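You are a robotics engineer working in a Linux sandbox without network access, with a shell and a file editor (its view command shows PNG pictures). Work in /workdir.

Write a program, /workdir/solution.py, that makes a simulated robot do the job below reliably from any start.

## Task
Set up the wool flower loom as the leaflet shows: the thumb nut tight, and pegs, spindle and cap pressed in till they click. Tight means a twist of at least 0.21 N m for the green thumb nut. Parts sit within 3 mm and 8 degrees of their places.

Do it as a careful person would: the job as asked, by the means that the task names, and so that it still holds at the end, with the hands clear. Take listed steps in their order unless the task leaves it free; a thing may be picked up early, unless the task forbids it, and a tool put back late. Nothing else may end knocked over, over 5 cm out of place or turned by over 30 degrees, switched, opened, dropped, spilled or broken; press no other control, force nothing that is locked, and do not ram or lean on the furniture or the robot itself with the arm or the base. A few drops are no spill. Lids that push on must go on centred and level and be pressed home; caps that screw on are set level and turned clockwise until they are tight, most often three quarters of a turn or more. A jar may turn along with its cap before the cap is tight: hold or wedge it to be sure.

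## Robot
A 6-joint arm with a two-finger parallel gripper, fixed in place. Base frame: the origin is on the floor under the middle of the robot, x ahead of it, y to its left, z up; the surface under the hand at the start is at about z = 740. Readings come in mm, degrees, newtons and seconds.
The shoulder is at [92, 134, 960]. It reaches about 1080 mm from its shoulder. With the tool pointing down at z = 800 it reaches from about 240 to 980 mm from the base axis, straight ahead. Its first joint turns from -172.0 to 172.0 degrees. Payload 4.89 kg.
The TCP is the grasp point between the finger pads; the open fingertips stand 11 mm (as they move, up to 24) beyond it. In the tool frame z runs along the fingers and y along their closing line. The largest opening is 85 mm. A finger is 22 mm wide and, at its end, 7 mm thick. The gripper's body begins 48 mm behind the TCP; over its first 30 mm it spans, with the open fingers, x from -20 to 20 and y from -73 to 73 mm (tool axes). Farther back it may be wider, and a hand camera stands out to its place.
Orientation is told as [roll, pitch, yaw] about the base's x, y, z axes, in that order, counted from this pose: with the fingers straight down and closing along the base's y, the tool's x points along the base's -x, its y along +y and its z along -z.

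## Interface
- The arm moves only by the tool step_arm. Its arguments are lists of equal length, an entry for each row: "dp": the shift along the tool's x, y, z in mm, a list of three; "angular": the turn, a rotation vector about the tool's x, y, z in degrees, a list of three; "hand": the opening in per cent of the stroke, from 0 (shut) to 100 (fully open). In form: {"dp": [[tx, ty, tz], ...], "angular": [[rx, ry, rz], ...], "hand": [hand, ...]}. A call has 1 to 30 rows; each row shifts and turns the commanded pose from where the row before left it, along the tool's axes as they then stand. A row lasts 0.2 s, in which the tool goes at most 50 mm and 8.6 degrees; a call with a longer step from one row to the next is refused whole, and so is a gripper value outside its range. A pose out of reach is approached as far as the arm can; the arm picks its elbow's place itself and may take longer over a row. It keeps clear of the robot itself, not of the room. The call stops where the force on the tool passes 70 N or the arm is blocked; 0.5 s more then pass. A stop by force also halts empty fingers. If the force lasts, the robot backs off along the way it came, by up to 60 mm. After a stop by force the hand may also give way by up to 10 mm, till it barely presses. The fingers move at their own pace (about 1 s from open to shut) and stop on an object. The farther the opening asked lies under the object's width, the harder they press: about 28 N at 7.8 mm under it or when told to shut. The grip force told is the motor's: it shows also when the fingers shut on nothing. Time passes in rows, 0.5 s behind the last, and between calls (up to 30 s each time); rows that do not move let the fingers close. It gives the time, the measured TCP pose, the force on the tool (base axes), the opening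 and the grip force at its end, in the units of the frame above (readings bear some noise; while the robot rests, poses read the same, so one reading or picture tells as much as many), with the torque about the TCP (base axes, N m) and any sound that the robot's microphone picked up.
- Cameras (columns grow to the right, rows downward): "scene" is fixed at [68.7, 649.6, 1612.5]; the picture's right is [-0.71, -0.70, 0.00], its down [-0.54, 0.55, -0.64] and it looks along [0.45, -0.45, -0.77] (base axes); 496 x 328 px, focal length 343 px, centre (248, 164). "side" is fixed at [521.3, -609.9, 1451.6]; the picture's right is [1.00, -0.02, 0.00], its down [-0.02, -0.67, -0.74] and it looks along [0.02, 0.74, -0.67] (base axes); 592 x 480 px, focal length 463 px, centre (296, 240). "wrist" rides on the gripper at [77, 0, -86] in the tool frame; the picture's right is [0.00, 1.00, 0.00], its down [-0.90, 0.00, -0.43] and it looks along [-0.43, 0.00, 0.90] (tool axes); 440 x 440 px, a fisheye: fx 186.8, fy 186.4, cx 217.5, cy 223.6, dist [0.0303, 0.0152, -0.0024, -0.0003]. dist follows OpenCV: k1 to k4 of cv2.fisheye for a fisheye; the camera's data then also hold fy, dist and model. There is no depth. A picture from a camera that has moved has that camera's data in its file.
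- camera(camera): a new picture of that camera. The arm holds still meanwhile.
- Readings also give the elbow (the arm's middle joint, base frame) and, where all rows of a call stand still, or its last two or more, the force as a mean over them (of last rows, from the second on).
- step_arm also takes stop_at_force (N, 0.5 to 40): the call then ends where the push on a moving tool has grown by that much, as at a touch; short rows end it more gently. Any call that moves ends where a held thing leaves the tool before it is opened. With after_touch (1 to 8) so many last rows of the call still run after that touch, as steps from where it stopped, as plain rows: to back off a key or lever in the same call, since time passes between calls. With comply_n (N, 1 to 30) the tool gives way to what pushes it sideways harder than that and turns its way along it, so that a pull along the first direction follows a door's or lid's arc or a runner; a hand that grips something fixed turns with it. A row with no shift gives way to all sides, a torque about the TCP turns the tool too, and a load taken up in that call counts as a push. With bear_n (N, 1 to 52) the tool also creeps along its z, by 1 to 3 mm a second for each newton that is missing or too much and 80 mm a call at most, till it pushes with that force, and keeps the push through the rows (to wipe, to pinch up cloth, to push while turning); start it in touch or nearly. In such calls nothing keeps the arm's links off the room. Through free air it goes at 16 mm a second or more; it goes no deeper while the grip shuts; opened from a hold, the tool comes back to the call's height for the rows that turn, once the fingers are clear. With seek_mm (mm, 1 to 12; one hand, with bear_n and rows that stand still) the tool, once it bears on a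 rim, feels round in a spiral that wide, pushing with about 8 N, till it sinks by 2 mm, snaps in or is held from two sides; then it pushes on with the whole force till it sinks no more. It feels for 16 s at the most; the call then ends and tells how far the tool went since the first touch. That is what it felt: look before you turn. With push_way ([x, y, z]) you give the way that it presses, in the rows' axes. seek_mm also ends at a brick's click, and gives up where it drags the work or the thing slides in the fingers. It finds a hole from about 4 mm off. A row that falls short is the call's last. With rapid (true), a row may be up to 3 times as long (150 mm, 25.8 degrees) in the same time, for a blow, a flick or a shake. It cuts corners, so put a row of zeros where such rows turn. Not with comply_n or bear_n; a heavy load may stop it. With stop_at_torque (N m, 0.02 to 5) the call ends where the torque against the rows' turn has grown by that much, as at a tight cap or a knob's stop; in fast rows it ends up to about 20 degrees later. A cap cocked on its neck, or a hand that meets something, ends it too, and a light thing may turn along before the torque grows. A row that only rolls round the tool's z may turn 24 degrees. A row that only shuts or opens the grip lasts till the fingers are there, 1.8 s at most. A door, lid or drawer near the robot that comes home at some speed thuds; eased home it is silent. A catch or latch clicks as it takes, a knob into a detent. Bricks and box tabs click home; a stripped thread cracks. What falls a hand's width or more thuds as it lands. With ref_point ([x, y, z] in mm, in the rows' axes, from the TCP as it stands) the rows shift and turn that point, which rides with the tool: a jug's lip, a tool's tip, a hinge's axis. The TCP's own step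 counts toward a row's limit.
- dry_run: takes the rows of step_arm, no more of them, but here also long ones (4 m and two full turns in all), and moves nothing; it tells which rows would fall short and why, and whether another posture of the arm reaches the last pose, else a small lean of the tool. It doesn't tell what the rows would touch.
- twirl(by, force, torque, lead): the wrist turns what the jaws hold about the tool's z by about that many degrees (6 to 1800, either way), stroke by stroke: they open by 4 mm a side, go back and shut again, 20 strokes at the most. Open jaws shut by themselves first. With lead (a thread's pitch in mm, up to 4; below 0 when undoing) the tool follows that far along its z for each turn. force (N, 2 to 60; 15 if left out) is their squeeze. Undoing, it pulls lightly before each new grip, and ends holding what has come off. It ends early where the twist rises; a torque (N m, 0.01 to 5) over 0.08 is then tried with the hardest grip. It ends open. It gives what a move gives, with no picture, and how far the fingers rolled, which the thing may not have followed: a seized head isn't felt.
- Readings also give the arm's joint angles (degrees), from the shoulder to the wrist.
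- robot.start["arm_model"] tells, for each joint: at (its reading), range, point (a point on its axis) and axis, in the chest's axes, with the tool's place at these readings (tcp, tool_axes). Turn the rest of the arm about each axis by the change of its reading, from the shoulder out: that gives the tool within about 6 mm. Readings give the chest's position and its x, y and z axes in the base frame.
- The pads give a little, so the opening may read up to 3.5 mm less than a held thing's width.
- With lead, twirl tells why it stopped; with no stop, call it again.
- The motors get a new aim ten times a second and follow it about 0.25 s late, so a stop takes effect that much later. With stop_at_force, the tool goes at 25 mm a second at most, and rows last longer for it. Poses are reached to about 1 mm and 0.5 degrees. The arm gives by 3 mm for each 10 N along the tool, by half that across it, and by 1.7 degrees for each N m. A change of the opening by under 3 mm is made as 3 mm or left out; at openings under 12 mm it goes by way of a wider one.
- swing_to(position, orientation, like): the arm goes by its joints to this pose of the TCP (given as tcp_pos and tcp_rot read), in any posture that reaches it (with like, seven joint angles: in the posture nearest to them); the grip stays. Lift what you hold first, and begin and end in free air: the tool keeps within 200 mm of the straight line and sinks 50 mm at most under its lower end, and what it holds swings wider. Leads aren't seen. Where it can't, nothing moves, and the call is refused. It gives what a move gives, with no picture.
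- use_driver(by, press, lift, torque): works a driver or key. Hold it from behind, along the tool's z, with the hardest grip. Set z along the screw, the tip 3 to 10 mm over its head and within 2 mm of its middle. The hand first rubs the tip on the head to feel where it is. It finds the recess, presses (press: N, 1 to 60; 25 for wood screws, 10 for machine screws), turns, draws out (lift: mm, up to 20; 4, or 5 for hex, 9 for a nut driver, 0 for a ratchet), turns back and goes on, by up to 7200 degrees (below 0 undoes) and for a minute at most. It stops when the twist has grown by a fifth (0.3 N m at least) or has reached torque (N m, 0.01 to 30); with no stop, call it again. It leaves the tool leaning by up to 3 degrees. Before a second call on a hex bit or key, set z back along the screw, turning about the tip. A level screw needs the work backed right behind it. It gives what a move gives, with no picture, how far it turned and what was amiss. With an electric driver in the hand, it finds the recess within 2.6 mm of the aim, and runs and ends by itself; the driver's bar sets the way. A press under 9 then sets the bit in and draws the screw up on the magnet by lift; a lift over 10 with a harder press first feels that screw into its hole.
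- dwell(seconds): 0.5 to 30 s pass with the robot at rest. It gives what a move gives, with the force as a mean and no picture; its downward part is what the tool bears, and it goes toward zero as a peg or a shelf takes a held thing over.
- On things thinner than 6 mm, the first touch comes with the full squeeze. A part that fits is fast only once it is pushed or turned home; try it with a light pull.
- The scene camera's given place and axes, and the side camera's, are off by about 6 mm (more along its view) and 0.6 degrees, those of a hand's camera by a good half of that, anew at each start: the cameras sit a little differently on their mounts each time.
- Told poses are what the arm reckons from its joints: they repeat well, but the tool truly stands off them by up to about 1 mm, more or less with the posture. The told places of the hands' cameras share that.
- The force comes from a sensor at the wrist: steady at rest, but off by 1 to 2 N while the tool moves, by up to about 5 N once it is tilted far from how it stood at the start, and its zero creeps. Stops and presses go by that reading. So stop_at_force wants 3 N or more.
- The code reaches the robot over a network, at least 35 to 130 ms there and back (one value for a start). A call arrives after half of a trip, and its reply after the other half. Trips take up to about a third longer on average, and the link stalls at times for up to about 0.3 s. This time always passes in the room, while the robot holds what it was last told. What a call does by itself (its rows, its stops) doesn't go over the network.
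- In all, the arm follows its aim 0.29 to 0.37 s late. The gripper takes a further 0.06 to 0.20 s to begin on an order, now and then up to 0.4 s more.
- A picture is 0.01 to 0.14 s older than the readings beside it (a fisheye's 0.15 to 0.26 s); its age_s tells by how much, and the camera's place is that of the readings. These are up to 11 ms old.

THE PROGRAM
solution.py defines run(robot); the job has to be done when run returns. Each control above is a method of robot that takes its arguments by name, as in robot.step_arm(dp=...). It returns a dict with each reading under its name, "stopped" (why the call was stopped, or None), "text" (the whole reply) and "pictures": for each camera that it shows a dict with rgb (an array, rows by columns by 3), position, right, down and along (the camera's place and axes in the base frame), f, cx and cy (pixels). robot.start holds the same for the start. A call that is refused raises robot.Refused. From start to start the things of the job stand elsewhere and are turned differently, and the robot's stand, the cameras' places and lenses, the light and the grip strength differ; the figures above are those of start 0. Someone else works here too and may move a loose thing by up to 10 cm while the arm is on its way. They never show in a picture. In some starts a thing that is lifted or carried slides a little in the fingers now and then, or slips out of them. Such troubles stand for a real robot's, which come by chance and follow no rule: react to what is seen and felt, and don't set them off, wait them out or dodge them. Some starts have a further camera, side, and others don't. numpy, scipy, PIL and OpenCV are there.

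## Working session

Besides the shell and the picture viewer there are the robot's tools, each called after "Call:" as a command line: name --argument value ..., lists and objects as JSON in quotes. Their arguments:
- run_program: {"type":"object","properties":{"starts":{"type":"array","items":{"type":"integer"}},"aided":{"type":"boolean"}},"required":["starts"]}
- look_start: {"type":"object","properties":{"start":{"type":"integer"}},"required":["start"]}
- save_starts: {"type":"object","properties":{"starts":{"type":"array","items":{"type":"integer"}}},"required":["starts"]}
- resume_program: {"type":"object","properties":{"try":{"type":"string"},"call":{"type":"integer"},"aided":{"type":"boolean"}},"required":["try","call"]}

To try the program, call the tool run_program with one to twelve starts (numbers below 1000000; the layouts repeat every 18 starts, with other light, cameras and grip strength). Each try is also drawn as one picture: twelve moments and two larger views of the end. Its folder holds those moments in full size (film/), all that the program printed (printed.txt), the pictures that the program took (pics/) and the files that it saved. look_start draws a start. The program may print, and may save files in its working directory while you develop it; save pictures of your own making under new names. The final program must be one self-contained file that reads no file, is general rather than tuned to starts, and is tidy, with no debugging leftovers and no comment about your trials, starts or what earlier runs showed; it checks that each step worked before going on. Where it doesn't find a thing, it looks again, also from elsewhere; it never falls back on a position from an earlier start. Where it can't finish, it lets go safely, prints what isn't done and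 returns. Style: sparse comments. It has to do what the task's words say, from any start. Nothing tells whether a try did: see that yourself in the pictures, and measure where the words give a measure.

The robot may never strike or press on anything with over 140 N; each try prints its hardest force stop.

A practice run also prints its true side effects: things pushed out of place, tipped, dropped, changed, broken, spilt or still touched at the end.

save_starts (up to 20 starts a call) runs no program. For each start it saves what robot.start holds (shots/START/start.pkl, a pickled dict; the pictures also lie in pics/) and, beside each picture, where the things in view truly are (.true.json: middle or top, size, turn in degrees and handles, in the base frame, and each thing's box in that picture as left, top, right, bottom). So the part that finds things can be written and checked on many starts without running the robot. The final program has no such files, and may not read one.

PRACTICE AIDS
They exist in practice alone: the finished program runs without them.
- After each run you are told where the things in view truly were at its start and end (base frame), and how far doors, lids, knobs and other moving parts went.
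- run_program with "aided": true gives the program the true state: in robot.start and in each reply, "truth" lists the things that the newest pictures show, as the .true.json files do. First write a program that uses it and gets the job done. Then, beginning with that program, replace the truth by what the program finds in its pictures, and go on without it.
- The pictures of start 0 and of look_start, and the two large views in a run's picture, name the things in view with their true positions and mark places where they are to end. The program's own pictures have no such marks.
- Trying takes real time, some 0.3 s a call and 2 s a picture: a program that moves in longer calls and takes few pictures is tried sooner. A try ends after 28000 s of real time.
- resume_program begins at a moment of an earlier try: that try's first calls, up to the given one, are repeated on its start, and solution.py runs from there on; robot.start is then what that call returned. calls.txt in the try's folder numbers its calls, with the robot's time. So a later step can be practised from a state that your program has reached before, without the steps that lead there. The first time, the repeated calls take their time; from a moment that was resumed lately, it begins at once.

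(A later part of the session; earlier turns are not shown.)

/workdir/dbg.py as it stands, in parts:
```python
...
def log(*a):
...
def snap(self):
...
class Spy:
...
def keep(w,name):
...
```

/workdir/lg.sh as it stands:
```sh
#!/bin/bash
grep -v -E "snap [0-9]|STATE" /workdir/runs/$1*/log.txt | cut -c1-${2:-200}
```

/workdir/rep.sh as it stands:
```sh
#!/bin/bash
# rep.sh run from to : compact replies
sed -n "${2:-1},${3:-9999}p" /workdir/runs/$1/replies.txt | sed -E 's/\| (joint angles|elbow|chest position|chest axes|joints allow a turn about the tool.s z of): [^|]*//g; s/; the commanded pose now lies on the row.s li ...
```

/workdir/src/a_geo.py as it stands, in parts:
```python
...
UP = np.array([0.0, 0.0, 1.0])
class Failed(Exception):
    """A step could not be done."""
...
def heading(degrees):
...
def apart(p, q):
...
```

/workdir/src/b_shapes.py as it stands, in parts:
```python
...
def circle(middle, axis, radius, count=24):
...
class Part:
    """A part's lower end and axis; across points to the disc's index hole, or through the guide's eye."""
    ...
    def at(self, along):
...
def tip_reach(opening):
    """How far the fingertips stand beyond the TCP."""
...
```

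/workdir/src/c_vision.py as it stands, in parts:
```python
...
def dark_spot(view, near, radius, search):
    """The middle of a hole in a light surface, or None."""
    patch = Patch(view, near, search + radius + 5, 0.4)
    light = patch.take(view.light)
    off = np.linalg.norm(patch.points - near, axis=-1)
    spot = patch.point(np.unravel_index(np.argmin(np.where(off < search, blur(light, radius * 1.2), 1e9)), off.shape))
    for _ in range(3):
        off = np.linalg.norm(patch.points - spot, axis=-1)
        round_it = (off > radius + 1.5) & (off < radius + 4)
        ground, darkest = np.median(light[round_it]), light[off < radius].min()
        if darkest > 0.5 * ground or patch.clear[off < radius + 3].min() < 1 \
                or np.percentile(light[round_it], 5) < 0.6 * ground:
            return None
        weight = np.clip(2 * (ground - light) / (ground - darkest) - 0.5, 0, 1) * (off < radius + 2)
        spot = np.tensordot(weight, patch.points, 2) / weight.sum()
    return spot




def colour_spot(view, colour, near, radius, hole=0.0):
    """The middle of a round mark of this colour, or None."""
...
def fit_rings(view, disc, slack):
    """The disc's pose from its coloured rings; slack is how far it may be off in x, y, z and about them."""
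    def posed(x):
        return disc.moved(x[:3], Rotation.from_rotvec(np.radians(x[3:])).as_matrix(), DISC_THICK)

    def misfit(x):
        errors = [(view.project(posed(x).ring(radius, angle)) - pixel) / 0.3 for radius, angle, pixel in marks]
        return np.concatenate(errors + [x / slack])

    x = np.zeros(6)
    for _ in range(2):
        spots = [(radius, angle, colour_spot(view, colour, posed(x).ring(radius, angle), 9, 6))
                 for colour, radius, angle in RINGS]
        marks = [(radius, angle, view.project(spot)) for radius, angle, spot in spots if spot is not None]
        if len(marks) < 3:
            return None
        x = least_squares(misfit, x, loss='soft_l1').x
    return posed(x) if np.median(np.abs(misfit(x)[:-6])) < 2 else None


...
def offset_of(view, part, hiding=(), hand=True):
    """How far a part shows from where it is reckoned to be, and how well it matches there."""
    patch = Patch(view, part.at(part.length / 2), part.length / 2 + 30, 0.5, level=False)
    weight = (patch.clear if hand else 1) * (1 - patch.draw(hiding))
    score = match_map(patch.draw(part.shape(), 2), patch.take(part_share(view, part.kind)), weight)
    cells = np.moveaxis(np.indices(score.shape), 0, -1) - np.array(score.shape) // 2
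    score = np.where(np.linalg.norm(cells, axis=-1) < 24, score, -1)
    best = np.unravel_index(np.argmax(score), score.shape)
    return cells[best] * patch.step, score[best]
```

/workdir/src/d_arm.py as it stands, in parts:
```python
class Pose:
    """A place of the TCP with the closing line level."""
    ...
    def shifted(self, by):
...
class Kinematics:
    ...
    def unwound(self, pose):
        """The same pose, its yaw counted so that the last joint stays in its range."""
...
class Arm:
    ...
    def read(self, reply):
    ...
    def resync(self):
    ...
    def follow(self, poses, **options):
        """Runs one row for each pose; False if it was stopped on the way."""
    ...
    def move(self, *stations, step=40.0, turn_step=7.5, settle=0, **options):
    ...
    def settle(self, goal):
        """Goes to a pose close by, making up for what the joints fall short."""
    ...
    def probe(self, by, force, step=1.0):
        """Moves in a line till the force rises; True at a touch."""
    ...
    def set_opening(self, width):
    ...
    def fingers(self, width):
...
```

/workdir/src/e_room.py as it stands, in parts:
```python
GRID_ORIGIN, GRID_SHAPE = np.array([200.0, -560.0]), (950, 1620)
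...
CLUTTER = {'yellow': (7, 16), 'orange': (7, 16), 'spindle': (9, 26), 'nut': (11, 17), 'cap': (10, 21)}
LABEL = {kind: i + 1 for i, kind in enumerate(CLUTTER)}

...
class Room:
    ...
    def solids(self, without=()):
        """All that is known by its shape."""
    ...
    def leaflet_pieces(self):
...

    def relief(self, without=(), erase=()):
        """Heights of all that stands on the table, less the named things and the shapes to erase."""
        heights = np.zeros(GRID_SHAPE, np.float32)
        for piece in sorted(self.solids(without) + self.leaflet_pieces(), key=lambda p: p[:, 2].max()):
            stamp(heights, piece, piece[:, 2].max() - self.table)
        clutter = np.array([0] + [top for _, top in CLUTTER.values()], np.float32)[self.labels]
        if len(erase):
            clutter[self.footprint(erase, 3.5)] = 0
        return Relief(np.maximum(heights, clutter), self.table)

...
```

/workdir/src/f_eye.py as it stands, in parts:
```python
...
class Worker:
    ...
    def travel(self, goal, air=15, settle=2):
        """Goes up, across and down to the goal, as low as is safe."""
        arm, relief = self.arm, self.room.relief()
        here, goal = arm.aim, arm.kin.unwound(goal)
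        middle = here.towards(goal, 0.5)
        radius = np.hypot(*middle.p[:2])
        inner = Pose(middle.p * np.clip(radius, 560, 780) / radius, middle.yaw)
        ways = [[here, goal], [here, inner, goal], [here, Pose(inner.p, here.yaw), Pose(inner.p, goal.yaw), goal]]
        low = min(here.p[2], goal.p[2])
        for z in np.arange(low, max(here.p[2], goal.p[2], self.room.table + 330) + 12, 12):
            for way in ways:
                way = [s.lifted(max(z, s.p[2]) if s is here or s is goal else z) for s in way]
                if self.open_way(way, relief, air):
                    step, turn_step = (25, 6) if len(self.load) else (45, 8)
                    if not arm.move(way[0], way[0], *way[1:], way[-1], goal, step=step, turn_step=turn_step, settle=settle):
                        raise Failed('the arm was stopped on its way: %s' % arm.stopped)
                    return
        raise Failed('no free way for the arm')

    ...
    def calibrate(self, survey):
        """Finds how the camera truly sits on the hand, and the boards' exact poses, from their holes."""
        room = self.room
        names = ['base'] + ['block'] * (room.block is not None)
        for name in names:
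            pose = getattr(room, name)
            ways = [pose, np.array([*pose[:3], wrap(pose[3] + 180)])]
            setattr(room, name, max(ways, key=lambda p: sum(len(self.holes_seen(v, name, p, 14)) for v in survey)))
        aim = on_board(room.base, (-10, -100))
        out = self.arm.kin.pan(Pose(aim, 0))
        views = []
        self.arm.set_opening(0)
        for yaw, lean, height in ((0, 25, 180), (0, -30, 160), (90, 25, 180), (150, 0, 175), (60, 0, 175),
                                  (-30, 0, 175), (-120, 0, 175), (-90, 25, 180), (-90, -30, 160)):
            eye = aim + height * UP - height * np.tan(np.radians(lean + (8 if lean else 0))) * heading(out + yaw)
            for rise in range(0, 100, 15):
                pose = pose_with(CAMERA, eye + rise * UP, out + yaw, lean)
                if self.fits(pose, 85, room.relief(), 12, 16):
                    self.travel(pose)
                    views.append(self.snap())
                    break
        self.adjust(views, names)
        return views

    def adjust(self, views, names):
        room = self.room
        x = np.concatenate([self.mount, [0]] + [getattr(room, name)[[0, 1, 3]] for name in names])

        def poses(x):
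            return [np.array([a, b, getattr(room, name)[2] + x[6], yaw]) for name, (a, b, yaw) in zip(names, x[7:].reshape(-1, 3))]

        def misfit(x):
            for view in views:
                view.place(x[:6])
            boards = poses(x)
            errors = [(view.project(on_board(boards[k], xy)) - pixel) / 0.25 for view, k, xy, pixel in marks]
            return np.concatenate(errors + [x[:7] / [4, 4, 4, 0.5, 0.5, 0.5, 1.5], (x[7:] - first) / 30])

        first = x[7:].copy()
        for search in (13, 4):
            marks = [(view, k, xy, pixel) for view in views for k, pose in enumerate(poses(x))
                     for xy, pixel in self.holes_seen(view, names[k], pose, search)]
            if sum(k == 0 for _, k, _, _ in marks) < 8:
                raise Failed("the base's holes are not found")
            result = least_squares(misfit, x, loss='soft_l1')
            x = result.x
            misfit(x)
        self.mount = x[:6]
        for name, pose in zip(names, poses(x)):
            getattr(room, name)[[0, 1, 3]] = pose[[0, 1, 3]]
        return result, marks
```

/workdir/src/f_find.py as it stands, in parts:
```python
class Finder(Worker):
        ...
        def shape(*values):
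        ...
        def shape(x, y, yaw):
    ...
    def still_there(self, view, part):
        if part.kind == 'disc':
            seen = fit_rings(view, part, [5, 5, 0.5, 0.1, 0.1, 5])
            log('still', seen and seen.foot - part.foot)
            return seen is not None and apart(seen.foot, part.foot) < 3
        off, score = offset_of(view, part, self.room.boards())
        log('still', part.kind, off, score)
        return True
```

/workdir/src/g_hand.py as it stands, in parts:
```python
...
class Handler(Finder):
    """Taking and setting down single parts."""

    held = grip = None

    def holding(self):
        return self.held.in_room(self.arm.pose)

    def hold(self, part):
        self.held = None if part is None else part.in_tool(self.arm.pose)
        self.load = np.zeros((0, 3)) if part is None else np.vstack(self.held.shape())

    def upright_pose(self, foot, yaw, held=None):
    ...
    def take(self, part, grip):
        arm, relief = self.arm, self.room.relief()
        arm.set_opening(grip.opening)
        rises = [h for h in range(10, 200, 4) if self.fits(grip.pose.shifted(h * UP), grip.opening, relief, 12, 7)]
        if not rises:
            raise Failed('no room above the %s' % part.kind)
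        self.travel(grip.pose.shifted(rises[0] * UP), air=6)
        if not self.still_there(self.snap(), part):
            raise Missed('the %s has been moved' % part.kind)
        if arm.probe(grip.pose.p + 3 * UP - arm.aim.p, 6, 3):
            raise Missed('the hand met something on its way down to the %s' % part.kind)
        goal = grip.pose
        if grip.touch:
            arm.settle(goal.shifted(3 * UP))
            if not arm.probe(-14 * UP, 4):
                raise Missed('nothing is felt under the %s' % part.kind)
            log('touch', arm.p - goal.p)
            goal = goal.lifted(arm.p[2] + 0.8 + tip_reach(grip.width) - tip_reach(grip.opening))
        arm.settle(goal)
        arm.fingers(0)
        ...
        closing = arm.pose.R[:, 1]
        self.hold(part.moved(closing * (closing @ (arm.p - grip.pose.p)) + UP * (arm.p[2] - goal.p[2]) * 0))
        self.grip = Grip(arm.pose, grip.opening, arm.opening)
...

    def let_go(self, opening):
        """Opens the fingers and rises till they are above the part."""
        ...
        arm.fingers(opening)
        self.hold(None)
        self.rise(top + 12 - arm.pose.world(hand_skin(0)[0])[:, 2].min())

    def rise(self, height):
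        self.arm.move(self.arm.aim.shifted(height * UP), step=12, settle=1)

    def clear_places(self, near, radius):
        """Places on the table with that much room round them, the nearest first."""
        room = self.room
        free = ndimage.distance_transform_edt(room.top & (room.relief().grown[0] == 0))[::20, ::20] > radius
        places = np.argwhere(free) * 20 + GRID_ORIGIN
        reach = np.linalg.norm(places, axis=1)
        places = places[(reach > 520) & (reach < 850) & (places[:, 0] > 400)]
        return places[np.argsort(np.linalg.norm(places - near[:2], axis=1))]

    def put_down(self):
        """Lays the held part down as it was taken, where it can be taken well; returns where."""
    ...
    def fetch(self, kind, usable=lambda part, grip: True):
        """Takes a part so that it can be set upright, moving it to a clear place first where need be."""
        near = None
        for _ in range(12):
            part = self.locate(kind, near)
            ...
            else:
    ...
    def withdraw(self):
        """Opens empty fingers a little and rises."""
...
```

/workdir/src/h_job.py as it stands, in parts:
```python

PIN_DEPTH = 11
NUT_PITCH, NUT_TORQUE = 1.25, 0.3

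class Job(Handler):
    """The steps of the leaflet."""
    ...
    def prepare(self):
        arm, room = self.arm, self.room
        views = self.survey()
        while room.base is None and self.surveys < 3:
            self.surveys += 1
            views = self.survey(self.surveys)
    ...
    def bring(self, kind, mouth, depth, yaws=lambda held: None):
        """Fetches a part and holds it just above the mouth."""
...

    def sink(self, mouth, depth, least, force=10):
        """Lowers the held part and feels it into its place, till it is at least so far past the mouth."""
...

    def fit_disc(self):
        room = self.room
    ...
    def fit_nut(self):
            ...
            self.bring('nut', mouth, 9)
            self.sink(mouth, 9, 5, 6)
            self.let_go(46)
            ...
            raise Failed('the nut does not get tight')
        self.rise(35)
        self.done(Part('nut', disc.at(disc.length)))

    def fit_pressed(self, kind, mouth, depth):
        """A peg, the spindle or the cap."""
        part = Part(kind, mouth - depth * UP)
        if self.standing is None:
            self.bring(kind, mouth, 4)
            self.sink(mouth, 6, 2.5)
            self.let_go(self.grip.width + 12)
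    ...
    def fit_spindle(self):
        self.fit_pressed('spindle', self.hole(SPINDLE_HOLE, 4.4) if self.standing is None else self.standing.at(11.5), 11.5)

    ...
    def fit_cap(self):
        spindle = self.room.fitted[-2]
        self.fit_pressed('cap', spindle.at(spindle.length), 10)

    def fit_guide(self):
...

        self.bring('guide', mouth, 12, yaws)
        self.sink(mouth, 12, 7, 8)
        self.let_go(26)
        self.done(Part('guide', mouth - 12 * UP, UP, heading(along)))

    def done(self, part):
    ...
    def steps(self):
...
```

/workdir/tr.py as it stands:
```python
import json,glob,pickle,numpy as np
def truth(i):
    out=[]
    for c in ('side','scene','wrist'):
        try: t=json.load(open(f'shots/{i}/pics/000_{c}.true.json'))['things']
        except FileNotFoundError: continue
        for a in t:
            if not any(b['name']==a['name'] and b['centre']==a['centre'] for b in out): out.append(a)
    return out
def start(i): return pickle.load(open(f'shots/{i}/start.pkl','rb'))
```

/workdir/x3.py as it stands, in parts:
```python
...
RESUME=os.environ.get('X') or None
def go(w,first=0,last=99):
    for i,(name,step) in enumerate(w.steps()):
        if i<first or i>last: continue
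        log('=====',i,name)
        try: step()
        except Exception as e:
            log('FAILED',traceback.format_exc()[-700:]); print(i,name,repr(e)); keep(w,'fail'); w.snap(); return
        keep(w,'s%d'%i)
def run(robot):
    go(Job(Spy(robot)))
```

```bash
cd /workdir && cat lib.py; ls runs | tail -5; ls runs/021 | head -40
```

```text
import glob
for _f in sorted(glob.glob('/workdir/src/*.py')): exec(compile(open(_f).read(),_f,'exec'))
exec(open('/workdir/dv.py').read())
from tr import *
np.set_printoptions(precision=2,suppress=True,linewidth=160)
import sys
exec(open('/workdir/dbg.py').read().replace("Worker.snap=snap",""))
def log(*a): print(*[_f(x) for x in a])
def state(p,cls=None):
    w=restore(cls or Job,None,'/workdir/runs/'+p+'.state'); return w
017_start3
018_start3
019_start3
020_start3
021_start3ls: cannot access 'runs/021': No such file or directory
```

```bash
cd /workdir && cat dv.py tr.py; ls runs/021_start3 | head -20; ./lg.sh 019 170 | head -70
```

```text
import pickle,glob
def L(f,m,tc=None):
    d=pickle.load(open(f,'rb'))
    pic=d['pictures']['wrist'] if 'pictures' in d else d['picture']
    if 'tool' in d: return View(pic,np.array(m,float),PT(*d['tool']),d['opening'],tc)
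    return mk(pic,m,85,tc)
def mk(pic,m=np.zeros(6),op=85,tc=None):
    A=np.array([pic[k] for k in ('right','down','along')]); T=np.array([[0,1,0],[-.9028,0,-.43],[-.43,0,.9028]])
    R=A.T@T; p=np.array(pic['position'])-R@[77.3,0,-85.7]
    return View(pic,np.array(m,float),PT(p,R),op,tc)
def bgr(v): return np.ascontiguousarray(v.rgb[...,::-1])
def flat(v,c,u,w,size,s,grid=5,gamma=.8):
    size=np.broadcast_to(size,2)
    X,Y=np.meshgrid((np.arange(int(size[0]*s))+.5)/s-size[0]/2,(np.arange(int(size[1]*s))+.5)/s-size[1]/2)
    P=np.array(c,float)+X[...,None]*np.array(u)+Y[...,None]*np.array(w)
    uv=v.project(P).astype(np.float32); im=cv2.remap(bgr(v),uv[...,0],uv[...,1],cv2.INTER_CUBIC)
    im=(255*(np.clip(im,0,255)/255)**gamma).astype(np.uint8)
    if grid:
      for i in np.arange(-int(size[0]/2/grid),size[0]/2/grid):
        for j in np.arange(-int(size[1]/2/grid),size[1]/2/grid):
            cv2.circle(im,(int((i*grid+size[0]/2)*s),int((j*grid+size[1]/2)*s)),2 if i==0 or j==0 else 1,(255,255,0) if (i%2==0 and j%2==0) else (255,0,0),-1)
    return im
def face(v,c,size,s,**k):
    a=unit(np.array(c)-v.eye); u=unit(np.cross(a,UP)); return flat(v,c,u,np.cross(a,u),size,s,**k)
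def top(v,c,size,s,**k): return flat(v,c,[0,1,0],[1,0,0],size,s,**k)
def overlay(v,c,half,step,shapes,level=True):
    p=Patch(v,c,half,step,level); im=(255*(np.clip(p.take(bgr(v)),0,255)/255)**.8).astype(np.uint8)
    im[p.clear<.5]//=2
    for s in shapes:
        cs,_=cv2.findContours((p.draw(s,2)>.5).astype(np.uint8),cv2.RETR_LIST,cv2.CHAIN_APPROX_NONE); cv2.drawContours(im,cs,-1,(255,255,0),1)
    return im
def sheet(ims,cols,f):
    h=max(i.shape[0] for i in ims); w=max(i.shape[1] for i in ims)
    ims=[cv2.copyMakeBorder(i,0,h-i.shape[0],0,w-i.shape[1],0) for i in ims]
    ims+=[np.zeros_like(ims[0])]*(-len(ims)%cols)
    cv2.imwrite(f,np.vstack([np.hstack(ims[i:i+cols]) for i in range(0,len(ims),cols)]))
def views(run,who=None,mount=None):
    out=[]
    for f in sorted(glob.glob(f'/workdir/runs/{run}/v*.pkl')):
        d=pickle.load(open(f,'rb'))
        if who is None or d['who']==who:
            v=View(d['picture'],d['mount'] if mount is None else np.array(mount,float),PT(*d['tool']),d['opening'],d['tc']); v.file=f; v.d=d; out.append(v)
    return out
class FakeRobot:
    def __init__(s): s.start=start(0)
def room_pic(room,vs,scale=1):
    ims=[room.mosaic(vs,lambda v:v.rgb[...,c],room.table)[1] for c in (2,1,0)]
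    patch=room.mosaic(vs[:1],lambda v:v.light,room.table)[0]
    im=(255*(np.clip(np.dstack(ims),0,255)/255)**.8).astype(np.uint8)
    h=room.relief().grown[0][tuple(np.moveaxis(cells_of(patch.points),-1,0))]
    e=(cv2.morphologyEx(h,cv2.MORPH_GRADIENT,np.ones((2,2)))>1)
    im[e]=(255,0,255)
    return cv2.resize(im,None,fx=scale,fy=scale)
def PT(p,R):
    yaw=bearing(R[:,1])-90
    return Pose(p,yaw,np.degrees(np.arctan2(R[:,2]@heading(yaw),-R[2,2])),R)
import json,glob,pickle,numpy as np
def truth(i):
    out=[]
    for c in ('side','scene','wrist'):
        try: t=json.load(open(f'shots/{i}/pics/000_{c}.true.json'))['things']
        except FileNotFoundError: continue
        for a in t:
            if not any(b['name']==a['name'] and b['centre']==a['centre'] for b in out): out.append(a)
    return out
def start(i): return pickle.load(open(f'shots/{i}/start.pkl','rb'))
calls.txt
film
film.png
log.txt
pics
printed.txt
replies.txt
s11.state
s12.state
s13.state
s14.state
solution.py
v001.pkl
v002.pkl
v003.pkl
v004.pkl
v005.pkl
v006.pkl
v007.pkl
v008.pkl
[0] ===== 0 finding the loom
[30] base height 0.0
[32] bolt [604.47, 354.86, 806.0] [604.58, 354.81, 806.0]
[32] ===== 1 the disc
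[34] fetch ('disc', [679.41, 559.79, 740.0], [-0.0, -0.0, 1.0], -150.2) (39.49, 0.0, 50)
[36] still [0.2, 0.0, -0.15]
[41] gripped disc 34 34.0 37.7 [0.19, 0.51, -0.4]
[43] in hand ('disc', [679.54, 559.9, 762.1], [-0.0, -0.0, 1.0], -150.2) ('disc', [679.42, 560.45, 761.74], [-0.001, 0.004, 1.0], -150.2)
[45] in hand ('disc', [604.3, 354.92, 821.04], [-0.002, -0.008, 1.0], -67.7) ('disc', [603.85, 355.24, 821.25], [-0.001, 0.004, 1.0], -67.7)
[49] first touch [0.08, 0.36, 16.45]
[50] seek [0.38, 0.16, 47.13] [0.1, -0.3, -0.9] stopped in row 3: it sank and bears again, or is held from two sides; the commanded pose is now the measured one 
[54] disc ('disc', [604.61, 354.55, 762.02], [0.001, 0.005, 1.0], -67.5)
[54] ===== 2 the nut
[56] found nut 0.63 [456.61, 655.85] 0.84 740.0
[56] fetch ('nut', [456.61, 655.85, 740.0], [0.0, 0.0, 1.0], 0.0) (55.15, 0.0, 46)
[58] still nut [0.0, 0.5] 0.58
[63] gripped nut 30 30.7 37.5 [-0.31, 0.95, 1.04]
[71] first touch [-0.62, -0.24, 3.7]
[72] seek [0.24, 0.48, 8.7] [-0.8, -0.5, -5.0] stopped in row 3: it sank and bears again, or is held from two sides; the commanded pose is now the measured one 
[79] twirl 720.0 None 
[83] twirl 720.0 None 
[87] twirl 720.0 None 
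[91] twirl 9.0 the twist at the wrist rose to the torque asked for 
[93] ===== 3 a yellow peg
[95] found yellow 0.81 [696.6, 293.5, 80.68] 0.96 740.0
[95] fetch ('yellow', [693.29, 273.34, 745.07], [0.161, 0.983, 0.083], 170.7) None
[95] shift (90.0, 0.0, 49.48, 41.48)
[97] still yellow [-0.5, 2.0] 0.68
[102] touch [-0.01, 0.19, -2.28]
[104] gripped yellow 41.48 42.2 37.6 [-0.11, 0.19, -0.48]
[111] found yellow 0.67 [740.83, 299.86, 80.51] 0.87 740.0
[111] fetch ('yellow', [737.46, 279.71, 745.07], [0.164, 0.983, 0.083], 170.5) (-99.49, 35.24, 25)
[114] still yellow [-1.0, 0.5] 0.68
[119] touch [0.3, -0.77, -1.18]
[123] gripped yellow 12 11.5 38.4 [0.5, -0.17, 0.92]
[125] in hand [-0.5, 0.0] 0.57
[127] in hand [-1.0, 0.5] 0.28
[131] first touch [-0.33, -0.5, 3.14]
[132] seek [1.31, -1.51, 5.6] [-1.5, 1.2, -0.2] None 
[139] rests [3.65, -3.43, 6.3]
[140] pressed [4.45, -3.63, -0.1] snap
[141] ===== 4 a yellow peg
[143] found yellow 0.68 [699.52, -81.06, 304.11] 0.91 740.0
[143] fetch ('yellow', [688.07, -64.14, 745.07], [0.559, -0.825, 0.083], 34.1) (124.11, 35.24, 25)
[145] still yellow [-0.5, 1.0] 0.06
[150] touch [1.15, -0.36, -1.08]
[154] gripped yellow 12 11.5 37.8 [0.25, -1.16, 1.02]
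[156] in hand [0.0, 1.5] 0.34
[158] in hand [0.5, 1.0] 0.35
[162] first touch [-0.81, 0.43, 5.3]
[163] seek [-1.42, -0.18, 6.6] [0.1, 1.1, -0.7] None 
[170] rests [-2.84, 3.0, 6.8]
[171] pressed [-2.44, 3.1, 5.7] 
[172] pressed [-2.14, 3.0, 4.4] 
[173] FAILED Traceback (most recent call last):
  File "solution.py", line 1600, in go
    try: step()
         ~~~~^^
  File "solution.py", line 1505, in fit_peg
    self.fit_pressed(colour, self.room.fitted[0].ring(radius, angle), PIN_DEPTH)
    ~~~~~~~~~~~~~~~~^^^^^^^^^^^^^^^^^^^^^^^^^^^^^^^^^^^^^^^^^^^^^^^^^^^^^^^^^^^^
  File "solution.py", line 1501, in fit_pressed
    self.press(part)
    ~~~~~~~~~~^^^^^^
  File "solution.py", line 1446, in press
    raise Failed('the %s does not go home' % part.kind)
<run_path>.Failed: the yellow does not go home
```

```bash
cd /workdir && ./lg.sh 020 170 | head -120; ./lg.sh 021 170 | head -80
```

```text
[93] ===== 3 a yellow peg
[95] found yellow 0.79 [696.66, 293.1, 80.56] 0.95 740.0
[95] fetch ('yellow', [693.31, 272.95, 745.07], [0.163, 0.983, 0.083], 170.6) None
[95] shift (90.0, 0.0, 49.48, 41.48)
[97] still yellow [0.0, 1.5] 0.69
[101] touch [0.14, 0.51, -2.38]
[104] gripped yellow 41.48 41.1 37.2 [0.04, -0.79, -0.68]
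[111] found yellow 0.69 [740.01, 299.57, 80.55] 0.87 740.0
[111] fetch ('yellow', [736.66, 279.41, 745.07], [0.164, 0.983, 0.083], 170.5) (-99.45, 35.24, 25)
[114] still yellow [-1.0, 0.0] 0.69
[118] touch [0.02, 0.03, -1.18]
[120] gripped yellow 12 11.8 37.4 [0.22, 0.23, -0.18]
[122] in hand [0.0, -0.5] 0.6
[124] in hand [-1.0, 0.5] 0.33
[127] first touch [0.04, -0.4, 1.36]
[128] seek [0.02, -0.41, 5.75] [0.3, -0.5, -2.1] stopped in row 3: it sank and bears agai 
[129] pushed [0.06, -0.39, 5.77] [1.0, 1.5, 0.0] 
[135] rests [0.35, 0.57, 5.9]
[136] pressed [0.05, 0.97, -0.1] snap
[137] ===== 4 a yellow peg
[140] found yellow 0.69 [699.42, -81.53, 304.29] 0.92 740.0
[140] fetch ('yellow', [687.91, -64.65, 745.07], [0.561, -0.823, 0.083], 34.3) (124.29, 35.24, 25)
[142] still yellow [-0.5, 0.5] 0.05
[145] touch [0.54, -0.1, -1.18]
[148] gripped yellow 12 11.5 38.6 [0.44, -0.3, -0.28]
[150] in hand [0.0, 1.5] 0.34
[153] in hand [1.0, 1.0] 0.28
[155] first touch [-0.21, -0.27, 4.82]
[156] pushed [-0.25, -0.1, 6.22] [-1.0, 1.5, 2.0] 
[162] rests [0.36, -0.5, 5.2]
[163] pressed [1.46, 0.0, 0.0] snap
[164] ===== 5 a yellow peg
[167] found yellow 0.54 [459.33, 154.04, 216.73] 0.82 740.0
[167] fetch ('yellow', [475.7, 166.25, 745.07], [-0.799, -0.596, 0.083], -53.3) None
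[167] shift (0.0, 0.0, 28.0, 16.0)
[170] still yellow [-0.5, 0.0] 0.67
[174] touch [0.17, 0.57, -1.82]
[177] gripped yellow 16.0 11.5 38.2 [0.37, 0.47, 0.08]
[185] found yellow 0.36 [421.53, 398.73, 185.37] 0.69 740.0
[185] fetch ('yellow', [441.87, 400.64, 745.07], [-0.992, -0.093, 0.083], -84.6) (5.37, 35.24, 25)
[187] still yellow [-0.5, 1.0] 0.53
[191] touch [-0.45, -0.61, -1.08]
[193] gripped yellow 12 11.8 37.9 [-0.35, -0.21, 0.12]
[195] in hand [0.0, 0.5] 0.38
[197] in hand [1.5, 1.0] 0.4
[200] first touch [-0.36, -0.04, 2.93]
[201] pushed [-0.33, -0.03, 5.42] [-0.8, 1.0, 2.2] 
[207] rests [0.33, -0.18, 4.9]
[208] pressed [0.53, 0.42, -0.3] snap
[209] ===== 6 a yellow peg
[211] found yellow 0.63 [481.37, 7.9, 155.13] 0.88 740.0
[211] fetch ('yellow', [499.9, -0.7, 745.07], [-0.904, 0.419, 0.083], -114.9) None
[211] shift (-180.0, 0.0, 28.0, 16.0)
[213] still yellow [-0.5, 0.5] 0.68
[217] touch [-0.42, 0.11, -1.72]
[220] gripped yellow 16.0 11.5 37.8 [-0.32, 0.01, 0.18]
[227] found yellow 0.56 [519.11, -100.5, 95.03] 0.83 740.0
[227] fetch ('yellow', [520.9, -120.85, 745.07], [-0.087, 0.993, 0.083], -175.0) (-84.97, 35.24, 25)
[229] still yellow [-1.0, 0.0] 0.42
[232] touch [0.16, 0.42, -1.18]
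[234] gripped yellow 12 11.5 38.2 [-0.04, 0.22, -0.18]
[236] in hand [0.0, -0.5] 0.37
[238] in hand [-0.5, -0.5] 0.24
[241] first touch [-0.34, -0.41, 4.83]
[242] pushed [-0.67, -0.57, 5.96] [3.6, -1.1, 0.9] 
[247] rests [0.22, 0.39, 5.8]
[248] pressed [1.32, 0.89, -0.2] snap
[249] ===== 7 an orange peg
[251] found orange 0.66 [713.58, -2.25, 143.51] 0.88 740.0
[251] fetch ('orange', [736.47, -19.17, 745.44], [-0.803, 0.594, 0.05], -126.5) None
[251] shift (0.0, 0.0, 24.0, 12.0)
[254] still orange [0.0, 0.5] 0.25
[257] touch [-0.59, -0.06, -1.75]
[260] gripped orange 12.0 11.5 37.4 [0.31, -0.66, -0.35]
[267] found orange 0.61 [719.14, -1.06, 83.06] 0.84 740.0
[267] fetch ('orange', [715.7, -29.31, 745.44], [0.121, 0.991, 0.05], 173.1) (-96.94, 37.14, 25)
[269] still orange [-1.0, 0.5] 0.42
[273] touch [-0.17, -0.59, -0.9]
[276] gripped orange 12 11.5 37.8 [0.53, 0.41, -0.3]
[278] in hand [-0.5, 0.0] 0.33
[280] in hand [-1.5, 0.5] 0.25
[283] first touch [-0.59, -0.63, 5.84]
[284] pushed [-0.65, -0.7, 7.3] [3.4, -0.2, 0.4] 
[290] rests [0.68, 0.75, 4.7]
[291] pressed [1.48, 0.65, -0.3] snap
[292] ===== 8 an orange peg
[295] found orange 0.53 [661.13, -60.72, 200.84] 0.78 740.0
[295] fetch ('orange', [687.74, -50.59, 745.44], [-0.933, -0.355, 0.05], -69.2) None
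[295] shift (90.0, 0.0, 69.3, 57.3)
[297] still orange [-1.0, 0.5] 0.43
[300] touch [0.22, 0.04, -4.19]
[303] gripped orange 57.3 58.1 37.0 [-0.28, 0.54, 0.31]
[310] found orange 0.35 [699.25, -100.66, 201.08] 0.68 740.0
[310] fetch ('orange', [725.81, -90.43, 745.44], [-0.932, -0.359, 0.05], -68.9) (21.08, 37.14, 25)
[312] still orange [-0.5, 0.5] 0.34
[316] touch [0.24, -0.39, -1.2]
[319] gripped orange 12 11.8 37.5 [0.24, -0.39, 0.7]
[321] in hand [0.5, 1.0] 0.11
[323] in hand [-1.5, 0.0] 0.13
[326] first touch [-0.46, -0.09, 3.36]
[327] pushed [-0.57, -0.29, 5.32] [1.8, 1.3, -1.5] 
[334] rests [-0.01, 0.53, 4.8]
[335] pressed [0.99, 0.43, 0.0] snap
[336] ===== 9 an orange peg
[338] found orange 0.52 [464.89, 357.67, 32.59] 0.78 740.0
[338] fetch ('orange', [440.91, 342.34, 745.44], [0.842, 0.538, 0.05], 122.6) None
[338] shift (-0.0, 0.0, 24.0, 12.0)
[341] still orange [0.0, 0.0] 0.28
[345] touch [0.33, 0.1, -1.75]
[348] gripped orange 12.0 11.8 38.0 [-0.47, 0.9, -0.65]
[355] found orange 0.7 [462.5, 359.17, 60.84] 0.88 740.0
[355] fetch ('orange', [448.63, 334.31, 745.44], [0.487, 0.872, 0.05], 150.8) (-119.16, 37.14, 25)
[357] still orange [-0.5, 0.5] 0.52
[360] touch [-0.14, 0.1, -1.1]
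[362] gripped orange 12 11.5 37.7 [0.06, -0.0, 0.0]
[364] in hand [-0.5, 0.0] 0.25
[368] in hand [0.5, 1.0] 0.32
[371] first touch [-0.19, -0.2, 4.44]
[372] pushed [-0.57, -0.2, 7.33] [-1.3, 1.0, 2.6] 
[378] rests [0.1, 0.05, 4.9]
[407] ===== 11 the spindle
[409] hole [629.25, 194.75, 762.0] [629.32, 194.61, 762.0]
[411] found spindle 0.89 [468.67, 272.26, 180.55] 0.98 740.0
[411] fetch ('spindle', [512.38, 272.68, 754.94], [-0.993, -0.009, -0.116], -89.5) None
[411] shift (360.0, 0.0, 22.0, 10.0)
[413] still spindle [0.5, 0.0] 0.74
[417] touch [0.33, -0.46, -1.61]
[419] gripped spindle 10.0 9.6 37.8 [0.13, -0.06, -0.51]
[426] found spindle 0.86 [439.66, 279.76, 151.07] 0.98 740.0
[426] fetch ('spindle', [477.91, 258.62, 754.94], [-0.869, 0.481, -0.116], -118.9) (-28.93, 46.66, 23)
[428] still spindle [-1.0, 0.5] 0.8
[432] touch [0.08, -0.39, -1.05]
[435] gripped spindle 10 9.6 37.9 [0.28, -0.09, -0.15]
[437] in hand [-1.0, 0.0] 0.37
[439] in hand [11.5, 0.5] 0.29
[442] first touch [-0.7, -0.26, 1.18]
[443] seek [-1.49, 0.63, 11.25] [0.3, 0.1, -1.1]  
[444] relaxed [-1.49, 0.73, 11.25] [-4.2, 6.2, 6.4] None
[445] pushed [-1.11, 0.62, 12.0] [-3.0, 4.3, -2.5] snap
[451] rests [0.48, -0.31, -0.4]
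[452] pressed [1.38, -0.41, -0.4] snap
[453] ===== 12 the bobbin
[456] found bobbin 0.9 [655.24, 736.92] 0.98 740.0
[456] fetch ('bobbin', [655.24, 736.92, 740.0], [0.0, 0.0, 1.0], 0.0) (48.36, 16.0, 64)
[458] still bobbin [-0.5, 1.0] 0.87
[461] gripped bobbin 48 46.6 36.2 [0.26, -0.1, -0.18]
[470] first touch [0.31, 0.64, 71.29]
[471] pushed [0.34, 0.55, 71.39] [2.3, 0.2, 0.5] 
[474] ===== 13 the cap
[476] found cap 0.79 [417.28, -65.15] 0.94 740.0
[476] fetch ('cap', [417.28, -65.15, 740.0], [0.0, 0.0, 1.0], 0.0) (-143.87, 8.0, 42)
[478] still cap [0.0, 0.0] 0.82
[482] gripped cap 26 25.5 37.8 [-0.05, -0.41, -0.12]
[490] first touch [-0.99, 0.57, 8.19]
[491] pushed [-0.69, 0.12, 9.49] [1.0, 0.2, -2.0] snap
[497] rests [0.28, -0.11, 0.7]
[498] pressed [0.78, -0.11, 0.8] snap
[499] ===== 14 the guide
[501] hole [559.35, 244.9, 762.0] [559.18, 244.84, 762.0]
[503] found guide 0.62 636.0 -10.19 89.93 0.84 89.84
[503] fetch ('guide', [636.0, -10.19, 748.0], [0.0, 0.0, 1.0], 89.9) (-0.07, 0.0, 26)
[505] still guide [-1.0, -0.5] 0.29
[509] gripped guide 10 10.0 37.9 [-0.4, -0.31, -0.51]
[516] first touch [-0.52, 0.07, 2.4]
[517] seek [-2.34, 0.63, 14.98] [2.3, -1.9, -0.9]  
[518] relaxed [-2.74, 0.74, 14.99] [-6.3, 7.5, 7.7] None
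[519] pushed [-3.09, 0.87, 15.1] [0.2, 1.3, 0.2] 
```

```bash
cd /workdir && df -h . | tail -1 && du -sh runs && ./rep.sh 019_start3 74 92 | cut -c1-330; ./lg.sh 021 170 | tail -8; cat runs/021_start3/printed.txt
```

```text
/dev/vda        252G  1.9G   80G   3% /
370M	runs
[74] step_arm {} 1 54.11764705882353 | 140.9 | pos: [604.9, 354.5, 831.9] | rot: [-0.1, 0.3, 20.5] | force: [-0.1, 0.4, -0.2] | torque: [-0.08, -0.02, 0.0] | opening: 46.2 | ff: 0.1 
[75] step_arm {} 3 54.11764705882353 | 142.2 | pos: [605.0, 354.2, 844.8] | rot: [0.1, -0.2, 21.0] | force: [0.3, 0.2, -0.3] | mean force: [0.14, 0.49, -0.18] | torque: [-0.04, 0.05, -0.03] | opening: 46.2 | ff: 0.1 
[76] step_arm {} 9 54.11764705882353 | 144.6 | pos: [604.7, 354.3, 819.0] | rot: [0.1, -0.2, 21.0] | force: [0.0, 0.4, 0.0] | mean force: [0.24, 0.24, -0.07] | torque: [-0.05, 0.01, 0.04] | opening: 46.2 | ff: 0.0 
[77] step_arm {} 2 54.11764705882353 | 145.7 | pos: [604.9, 354.2, 820.2] | rot: [0.1, -0.2, 21.0] | force: [0.3, 0.4, 0.2] | torque: [-0.07, 0.03, 0.02] | opening: 46.2 | ff: 0.0 
[78] step_arm {} 2 54.11764705882353 | 146.8 | pos: [604.2, 354.9, 820.2] | rot: [0.1, -0.2, 21.0] | force: [0.7, 0.7, 0.0] | torque: [-0.11, 0.11, 0.01] | opening: 46.2 | ff: 0.0 
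[79] twirl {'by': 720, 'force': 15, 'torque': 0.3, 'lead': 1.25} 0 0 | 200.4 | pos: [605.2, 354.5, 818.5] | rot: [-0.7, 0.4, 21.2] | force: [0.0, 0.4, 0.1] | mean force: [-0.13, 0.48, 0.0] | torque: [-0.08, 0.0, 0.01] | opening: 45.1 | ff: 0.0 | fingers rolled: 720.0 | strokes: 6
[80] step_arm {} 3 54.11764705882353 | 201.7 | pos: [605.1, 354.5, 819.4] | rot: [0.0, 0.1, 21.2] | force: [0.5, 0.8, -0.2] | mean force: [0.43, 0.66, -0.16] | torque: [-0.11, 0.04, 0.01] | opening: 45.1 | ff: 0.1 
[81] step_arm {} 2 54.11764705882353 | 202.7 | pos: [605.1, 354.5, 819.3] | rot: [0.0, 0.1, 21.2] | force: [0.5, 0.7, -0.2] | torque: [-0.1, 0.06, 0.01] | opening: 45.1 | ff: 0.1 
[82] step_arm {} 2 54.11764705882353 | 203.8 | pos: [603.4, 354.7, 820.7] | rot: [0.0, 0.1, 21.2] | force: [0.1, 0.5, -0.1] | torque: [-0.05, -0.02, -0.01] | opening: 45.1 | ff: 0.0 
[83] twirl {'by': 720, 'force': 15, 'torque': 0.3, 'lead': 1.25} 0 0 | 257.5 | pos: [605.5, 354.3, 819.2] | rot: [0.5, -0.1, 21.1] | force: [0.1, 0.6, -0.2] | mean force: [0.34, 0.58, -0.25] | torque: [-0.09, 0.02, 0.0] | opening: 45.5 | ff: 0.1 | fingers rolled: 720.0 | strokes: 6
[84] step_arm {} 3 54.11764705882353 | 258.7 | pos: [604.5, 354.9, 819.1] | rot: [-0.1, 0.2, 21.1] | force: [0.2, 0.9, 0.4] | mean force: [0.35, 0.53, 0.08] | torque: [-0.11, 0.02, 0.03] | opening: 45.5 | ff: 0.1 
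[85] step_arm {} 2 54.11764705882353 | 259.9 | pos: [603.9, 354.4, 820.3] | rot: [-0.1, 0.2, 21.1] | force: [0.7, 0.5, 0.2] | torque: [-0.08, 0.09, 0.02] | opening: 45.5 | ff: 0.0 
[86] step_arm {} 2 54.11764705882353 | 261.0 | pos: [605.3, 354.4, 820.2] | rot: [-0.1, 0.2, 21.1] | force: [0.3, 0.6, 0.3] | torque: [-0.09, 0.03, 0.02] | opening: 45.5 | ff: 0.1 
[87] twirl {'by': 720, 'force': 15, 'torque': 0.3, 'lead': 1.25} 0 0 | 314.6 | pos: [605.8, 354.5, 818.5] | rot: [0.1, 0.5, 21.5] | force: [0.1, 0.7, 0.0] | mean force: [0.09, 0.56, 0.01] | torque: [-0.12, 0.02, 0.01] | opening: 45.5 | ff: 0.0 | fingers rolled: 720.0 | strokes: 6
[88] step_arm {} 3 54.11764705882353 | 315.8 | pos: [604.3, 354.7, 819.6] | rot: [0.3, 0.1, 21.0] | force: [0.6, 0.7, 0.0] | mean force: [0.44, 0.68, 0.02] | torque: [-0.11, 0.1, 0.01] | opening: 45.5 | ff: 0.1 
[89] step_arm {} 2 54.11764705882353 | 316.9 | pos: [604.3, 354.7, 819.5] | rot: [0.3, 0.1, 21.0] | force: [0.8, 0.7, 0.2] | torque: [-0.12, 0.12, 0.01] | opening: 45.5 | ff: 0.2 
[90] step_arm {} 2 54.11764705882353 | 317.9 | pos: [605.9, 354.4, 819.4] | rot: [0.3, 0.1, 21.0] | force: [0.2, 0.4, -0.1] | torque: [-0.08, 0.04, 0.0] | opening: 45.5 | ff: 0.0 
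[91] twirl {'by': 720, 'force': 15, 'torque': 0.3, 'lead': 1.25} 0 0 | 331.4 | pos: [606.0, 354.3, 819.7] | rot: [0.0, -0.1, 0.8] | force: [0.0, 0.7, 0.3] | mean force: [0.12, 0.73, 0.18] | torque: [-0.12, 0.0, 0.02] | opening: 45.9 | ff: 0.0 | fingers rolled: 9.0 | strokes: 2 | stopped: the twist at the wrist rose to the torque
[92] step_arm {} 3 54.11764705882353 | 332.6 | pos: [606.0, 354.3, 819.7] | rot: [0.0, -0.1, 0.8] | force: [0.2, 0.8, 0.4] | mean force: [0.13, 0.66, 0.13] | torque: [-0.13, 0.03, 0.01] | opening: 45.9 | ff: 0.1 
[503] found guide 0.62 636.0 -10.19 89.93 0.84 89.84
[503] fetch ('guide', [636.0, -10.19, 748.0], [0.0, 0.0, 1.0], 89.9) (-0.07, 0.0, 26)
[505] still guide [-1.0, -0.5] 0.29
[509] gripped guide 10 10.0 37.9 [-0.4, -0.31, -0.51]
[516] first touch [-0.52, 0.07, 2.4]
[517] seek [-2.34, 0.63, 14.98] [2.3, -1.9, -0.9]  
[518] relaxed [-2.74, 0.74, 14.99] [-6.3, 7.5, 7.7] None
[519] pushed [-3.09, 0.87, 15.1] [0.2, 1.3, 0.2] 
```

```bash
cd /workdir && python3 - <<'E'
import re
def sub(f,a,b,n=1):
    s=open(f).read(); assert s.count(a)>=1,(f,a); open(f,'w').write(s.replace(a,b,n))
# room: allowance for things that may have been moved
sub('src/e_room.py','''    def relief(self, without=(), erase=()):
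        """Heights of all that stands on the table, less the named things and the shapes to erase."""
        heights = np.zeros(GRID_SHAPE, np.float32)
        for piece in sorted(self.solids(without) + self.leaflet_pieces(), key=lambda p: p[:, 2].max()):
''','''    def roaming(self):
        """The room that tall loose parts may have been moved into unseen."""
        return [np.vstack([circle(part.at(s), UP, ROAM + np.ptp(part.shape()[0][:, 0]) / 2) for s in (0, part.length)])
                for part in self.big.values()]

    def relief(self, without=(), erase=(), extra=()):
        """Heights of all that stands on the table, less the named things and the shapes to erase."""
        heights = np.zeros(GRID_SHAPE, np.float32)
        for piece in sorted([*self.solids(without), *self.leaflet_pieces(), *extra], key=lambda p: p[:, 2].max()):
''')
sub('src/e_room.py','''LABEL = {''','''ROAM = 100
LABEL = {''')
sub('src/f_eye.py','''        arm, relief = self.arm, self.room.relief()
        here, goal = arm.aim, arm.kin.unwound(goal)
''','''        arm, room = self.arm, self.room
        here, goal = arm.aim, arm.kin.unwound(goal)
        relief = room.relief(extra=room.roaming() if apart(here.p, goal.p) > 40 else ())
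''')
sub('src/f_eye.py','max(here.p[2], goal.p[2], self.room.table + 330)','max(here.p[2], goal.p[2], room.table + 330)')
sub('src/f_eye.py','''        return result, marks
''','')
sub('src/f_eye.py','''            result = least_squares(misfit, x, loss='soft_l1')
            x = result.x
''','''            x = least_squares(misfit, x, loss='soft_l1').x
''')
sub('src/f_eye.py','''        self.adjust(views, names)
        return views
''','''        self.adjust(views, names)
''')
sub('src/c_vision.py','''    score = np.where(np.linalg.norm(cells, axis=-1) < 24, score, -1)
    best = np.unravel_index(np.argmax(score), score.shape)
''','''    off = np.linalg.norm(cells, axis=-1) * patch.step
    best = np.unravel_index(np.argmax(np.where(off < 25, score - 0.012 * off, -9)), score.shape)
''')
sub('src/c_vision.py','part.length / 2 + 30, 0.5','part.length / 2 + 45, 0.5')
sub('src/c_vision.py','''    return spot




def colour_spot''','''    return spot


def colour_spot''')
sub('src/f_find.py','''        log('still', part.kind, off, score)
        return True''','''        log('still', part.kind, off, score)
        return score > -0.45 and np.linalg.norm(off) < 4.5
''')
sub('src/g_hand.py',''' + UP * (arm.p[2] - goal.p[2]) * 0))''','))')
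sub('src/g_hand.py','''np.vstack(self.held.shape())''','''np.vstack(self.held.shape() + [self.held.foot])''')
sub('src/g_hand.py','''    held = grip = None
''','''    held = grip = left = None
''')
sub('src/g_hand.py','''        near = None
        for _ in range(12):''','''        near, self.left = self.left, None
        for _ in range(12):''')
sub('src/g_hand.py','''        self.hold(None)
        self.rise(40)
''','''        self.hold(None)
        self.rise(40)

    def recover(self):
        """Gets the hand empty after a failed step, and notes where the part was left."""
        arm = self.arm
        arm.resync()
        if self.held is not None:
            arm.fingers(0)
            if arm.opening > 3:
                self.rise(15)
                self.left = self.put_down()
                return
            self.left = self.holding().at(self.held.length / 2)
        self.withdraw()
''')
s=open('src/h_job.py').read()
a=s.index('    def sink('); b=s.index('    def fit_disc(')
s=s[:a]+'''    def sink(self, mouth, depth, sure, force=10):
        """Lowers the held part and feels it into its place; from so far past the mouth it is surely in."""
        arm = self.arm

        def sunk():
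            if arm.opening < 3:
                raise Failed('the %s has slipped out' % self.held.kind)
            return mouth[2] - self.holding().foot[2]

        def push(limit):
            arm.probe(-max(depth + 8 - sunk(), 6) * UP, limit, 1 if depth - sunk() < 20 else 2)
            log('push', limit, mouth - self.holding().foot, arm.heard)

        push(5)
        for width in (4, 8, None):
            push(force)
            if sunk() > sure or 'snap' in arm.heard:
                return
            if depth < 20 and self.caught():
                return push(force)
            if width is None:
                raise Failed('the %s does not go into its place' % self.held.kind)
            arm.follow([arm.aim] * 3, bear_n=force, seek_mm=width, push_way=(-UP @ arm.aim.R).tolist())
            log('seek', mouth - self.holding().foot, arm.reply.get('the tool went since the first touch'), (arm.stopped or '')[:40], arm.heard)
            arm.resync()

    def caught(self):
        """Whether the held part, lifted a little, is held from the side; if not, it is set back."""
        arm, begin = self.arm, self.arm.aim
        rows = [begin.shifted(1.5 * UP + side * begin.R[:, 1]) for side in (0, 0, 1, 2, 3, 4, 4, 4)]
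        free = arm.follow(rows, stop_at_force=4)
        log('caught', not free, arm.p - begin.p, arm.force)
        if free:
            arm.move(rows[0], rows[0], begin, step=2, settle=1)
        return not free

    def feel_top(self, part):
        """Touches a standing part with the shut fingertips; returns their pose once it is home."""
        arm = self.arm
        home = Pose(part.at(part.length + tip_reach(0)), arm.aim.yaw)
        arm.set_opening(0)
        self.travel(home.shifted(18 * UP), air=5)
        arm.settle(arm.aim)
        if not arm.probe(-22 * UP, 4):
            self.standing, self.left = None, part.foot
            raise Failed('the %s has not stayed in its place' % part.kind)
        log('rests', arm.p - home.p)
        return home

    def press(self, part):
        """Presses a standing part down till it has clicked home."""
        arm, home = self.arm, self.feel_top(part)
        for force in (22, 34):
            arm.probe(-25 * UP, force)
            log('pressed', arm.p - home.p, arm.heard)
            if 'snap' in arm.heard or 'click' in arm.heard:
                break
        if arm.p[2] > home.p[2] + 2:
            raise Failed('the %s does not go home' % part.kind)
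        self.rise(20)

'''+s[b:]
s=s.replace("self.sink(mouth, 9, 5, 6)","self.sink(mouth, 9, 7.5, 8)").replace("self.sink(mouth, 6, 2.5)","self.sink(mouth, depth, 8.5)")
s=s.replace('''        self.bring('guide', mouth, 12, yaws)
        self.sink(mouth, 12, 7, 8)
        self.let_go(26)
        self.done(Part('guide', mouth - 12 * UP, UP, heading(along)))
''','''        self.bring('guide', mouth, GUIDE_DEPTH, yaws)
        self.sink(mouth, GUIDE_DEPTH, GUIDE_DEPTH - 3)
        self.let_go(26)
        self.done(Part('guide', mouth - GUIDE_DEPTH * UP, UP, heading(along)))
''').replace("PIN_DEPTH = 11\n","PIN_DEPTH, SPINDLE_DEPTH, CAP_DEPTH, GUIDE_DEPTH = 11, 11.5, 9.5, 14\n")
s=s.replace("self.standing.at(11.5), 11.5)","self.standing.at(SPINDLE_DEPTH), SPINDLE_DEPTH)").replace("spindle.at(spindle.length), 10)","spindle.at(spindle.length), CAP_DEPTH)")
s=s.replace('''        self.rise(35)
        self.done(Part('nut', disc.at(disc.length)))
''','''        self.rise(35)
        nut = Part('nut', disc.at(disc.length))
        if self.feel_top(nut).p[2] < arm.p[2] - 2:
            raise Failed('the nut has stuck above the disc')
        self.rise(20)
        self.done(nut)
''')
open('src/h_job.py','w').write(s+'\n')
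open('src/i_run.py','w').write('''
def attempt(job, step):
    """Does a step, starting it anew when it goes wrong; returns the last fault, or None."""
    for _ in range(ATTEMPTS):
        try:
            return step()
        except (Failed, job.robot.Refused) as why:
            fault = str(why)
            log('FAULT', fault)
        try:
            job.recover()
        except (Failed, job.robot.Refused) as why:
            log('FAULT in recover', str(why))
            return '%s; %s' % (fault, why)
    return fault
''')
sub('src/h_job.py','NUT_PITCH,','ATTEMPTS = 5\nNUT_PITCH,')
open('x3.py','w').write('''def go(w,first=0,last=99):
    t=time.process_time()
    for i,(name,step) in enumerate(w.steps()):
        if i<first or i>last: continue
        log('=====',i,name)
        try: why=attempt(w,step)
        except Exception as e:
            why=repr(e); log('CRASH',traceback.format_exc()[-900:])
        if why: log('FAILED',why); print(i,name,why); keep(w,'fail'); w.snap(); return
        keep(w,'s%d'%i)
    w.rise(60); log('ALL DONE cpu',time.process_time()-t)
def run(robot):
    go(Job(Spy(robot)))
''')
E
./build.sh dbg.py x3.py
```

```text
(no output)
```

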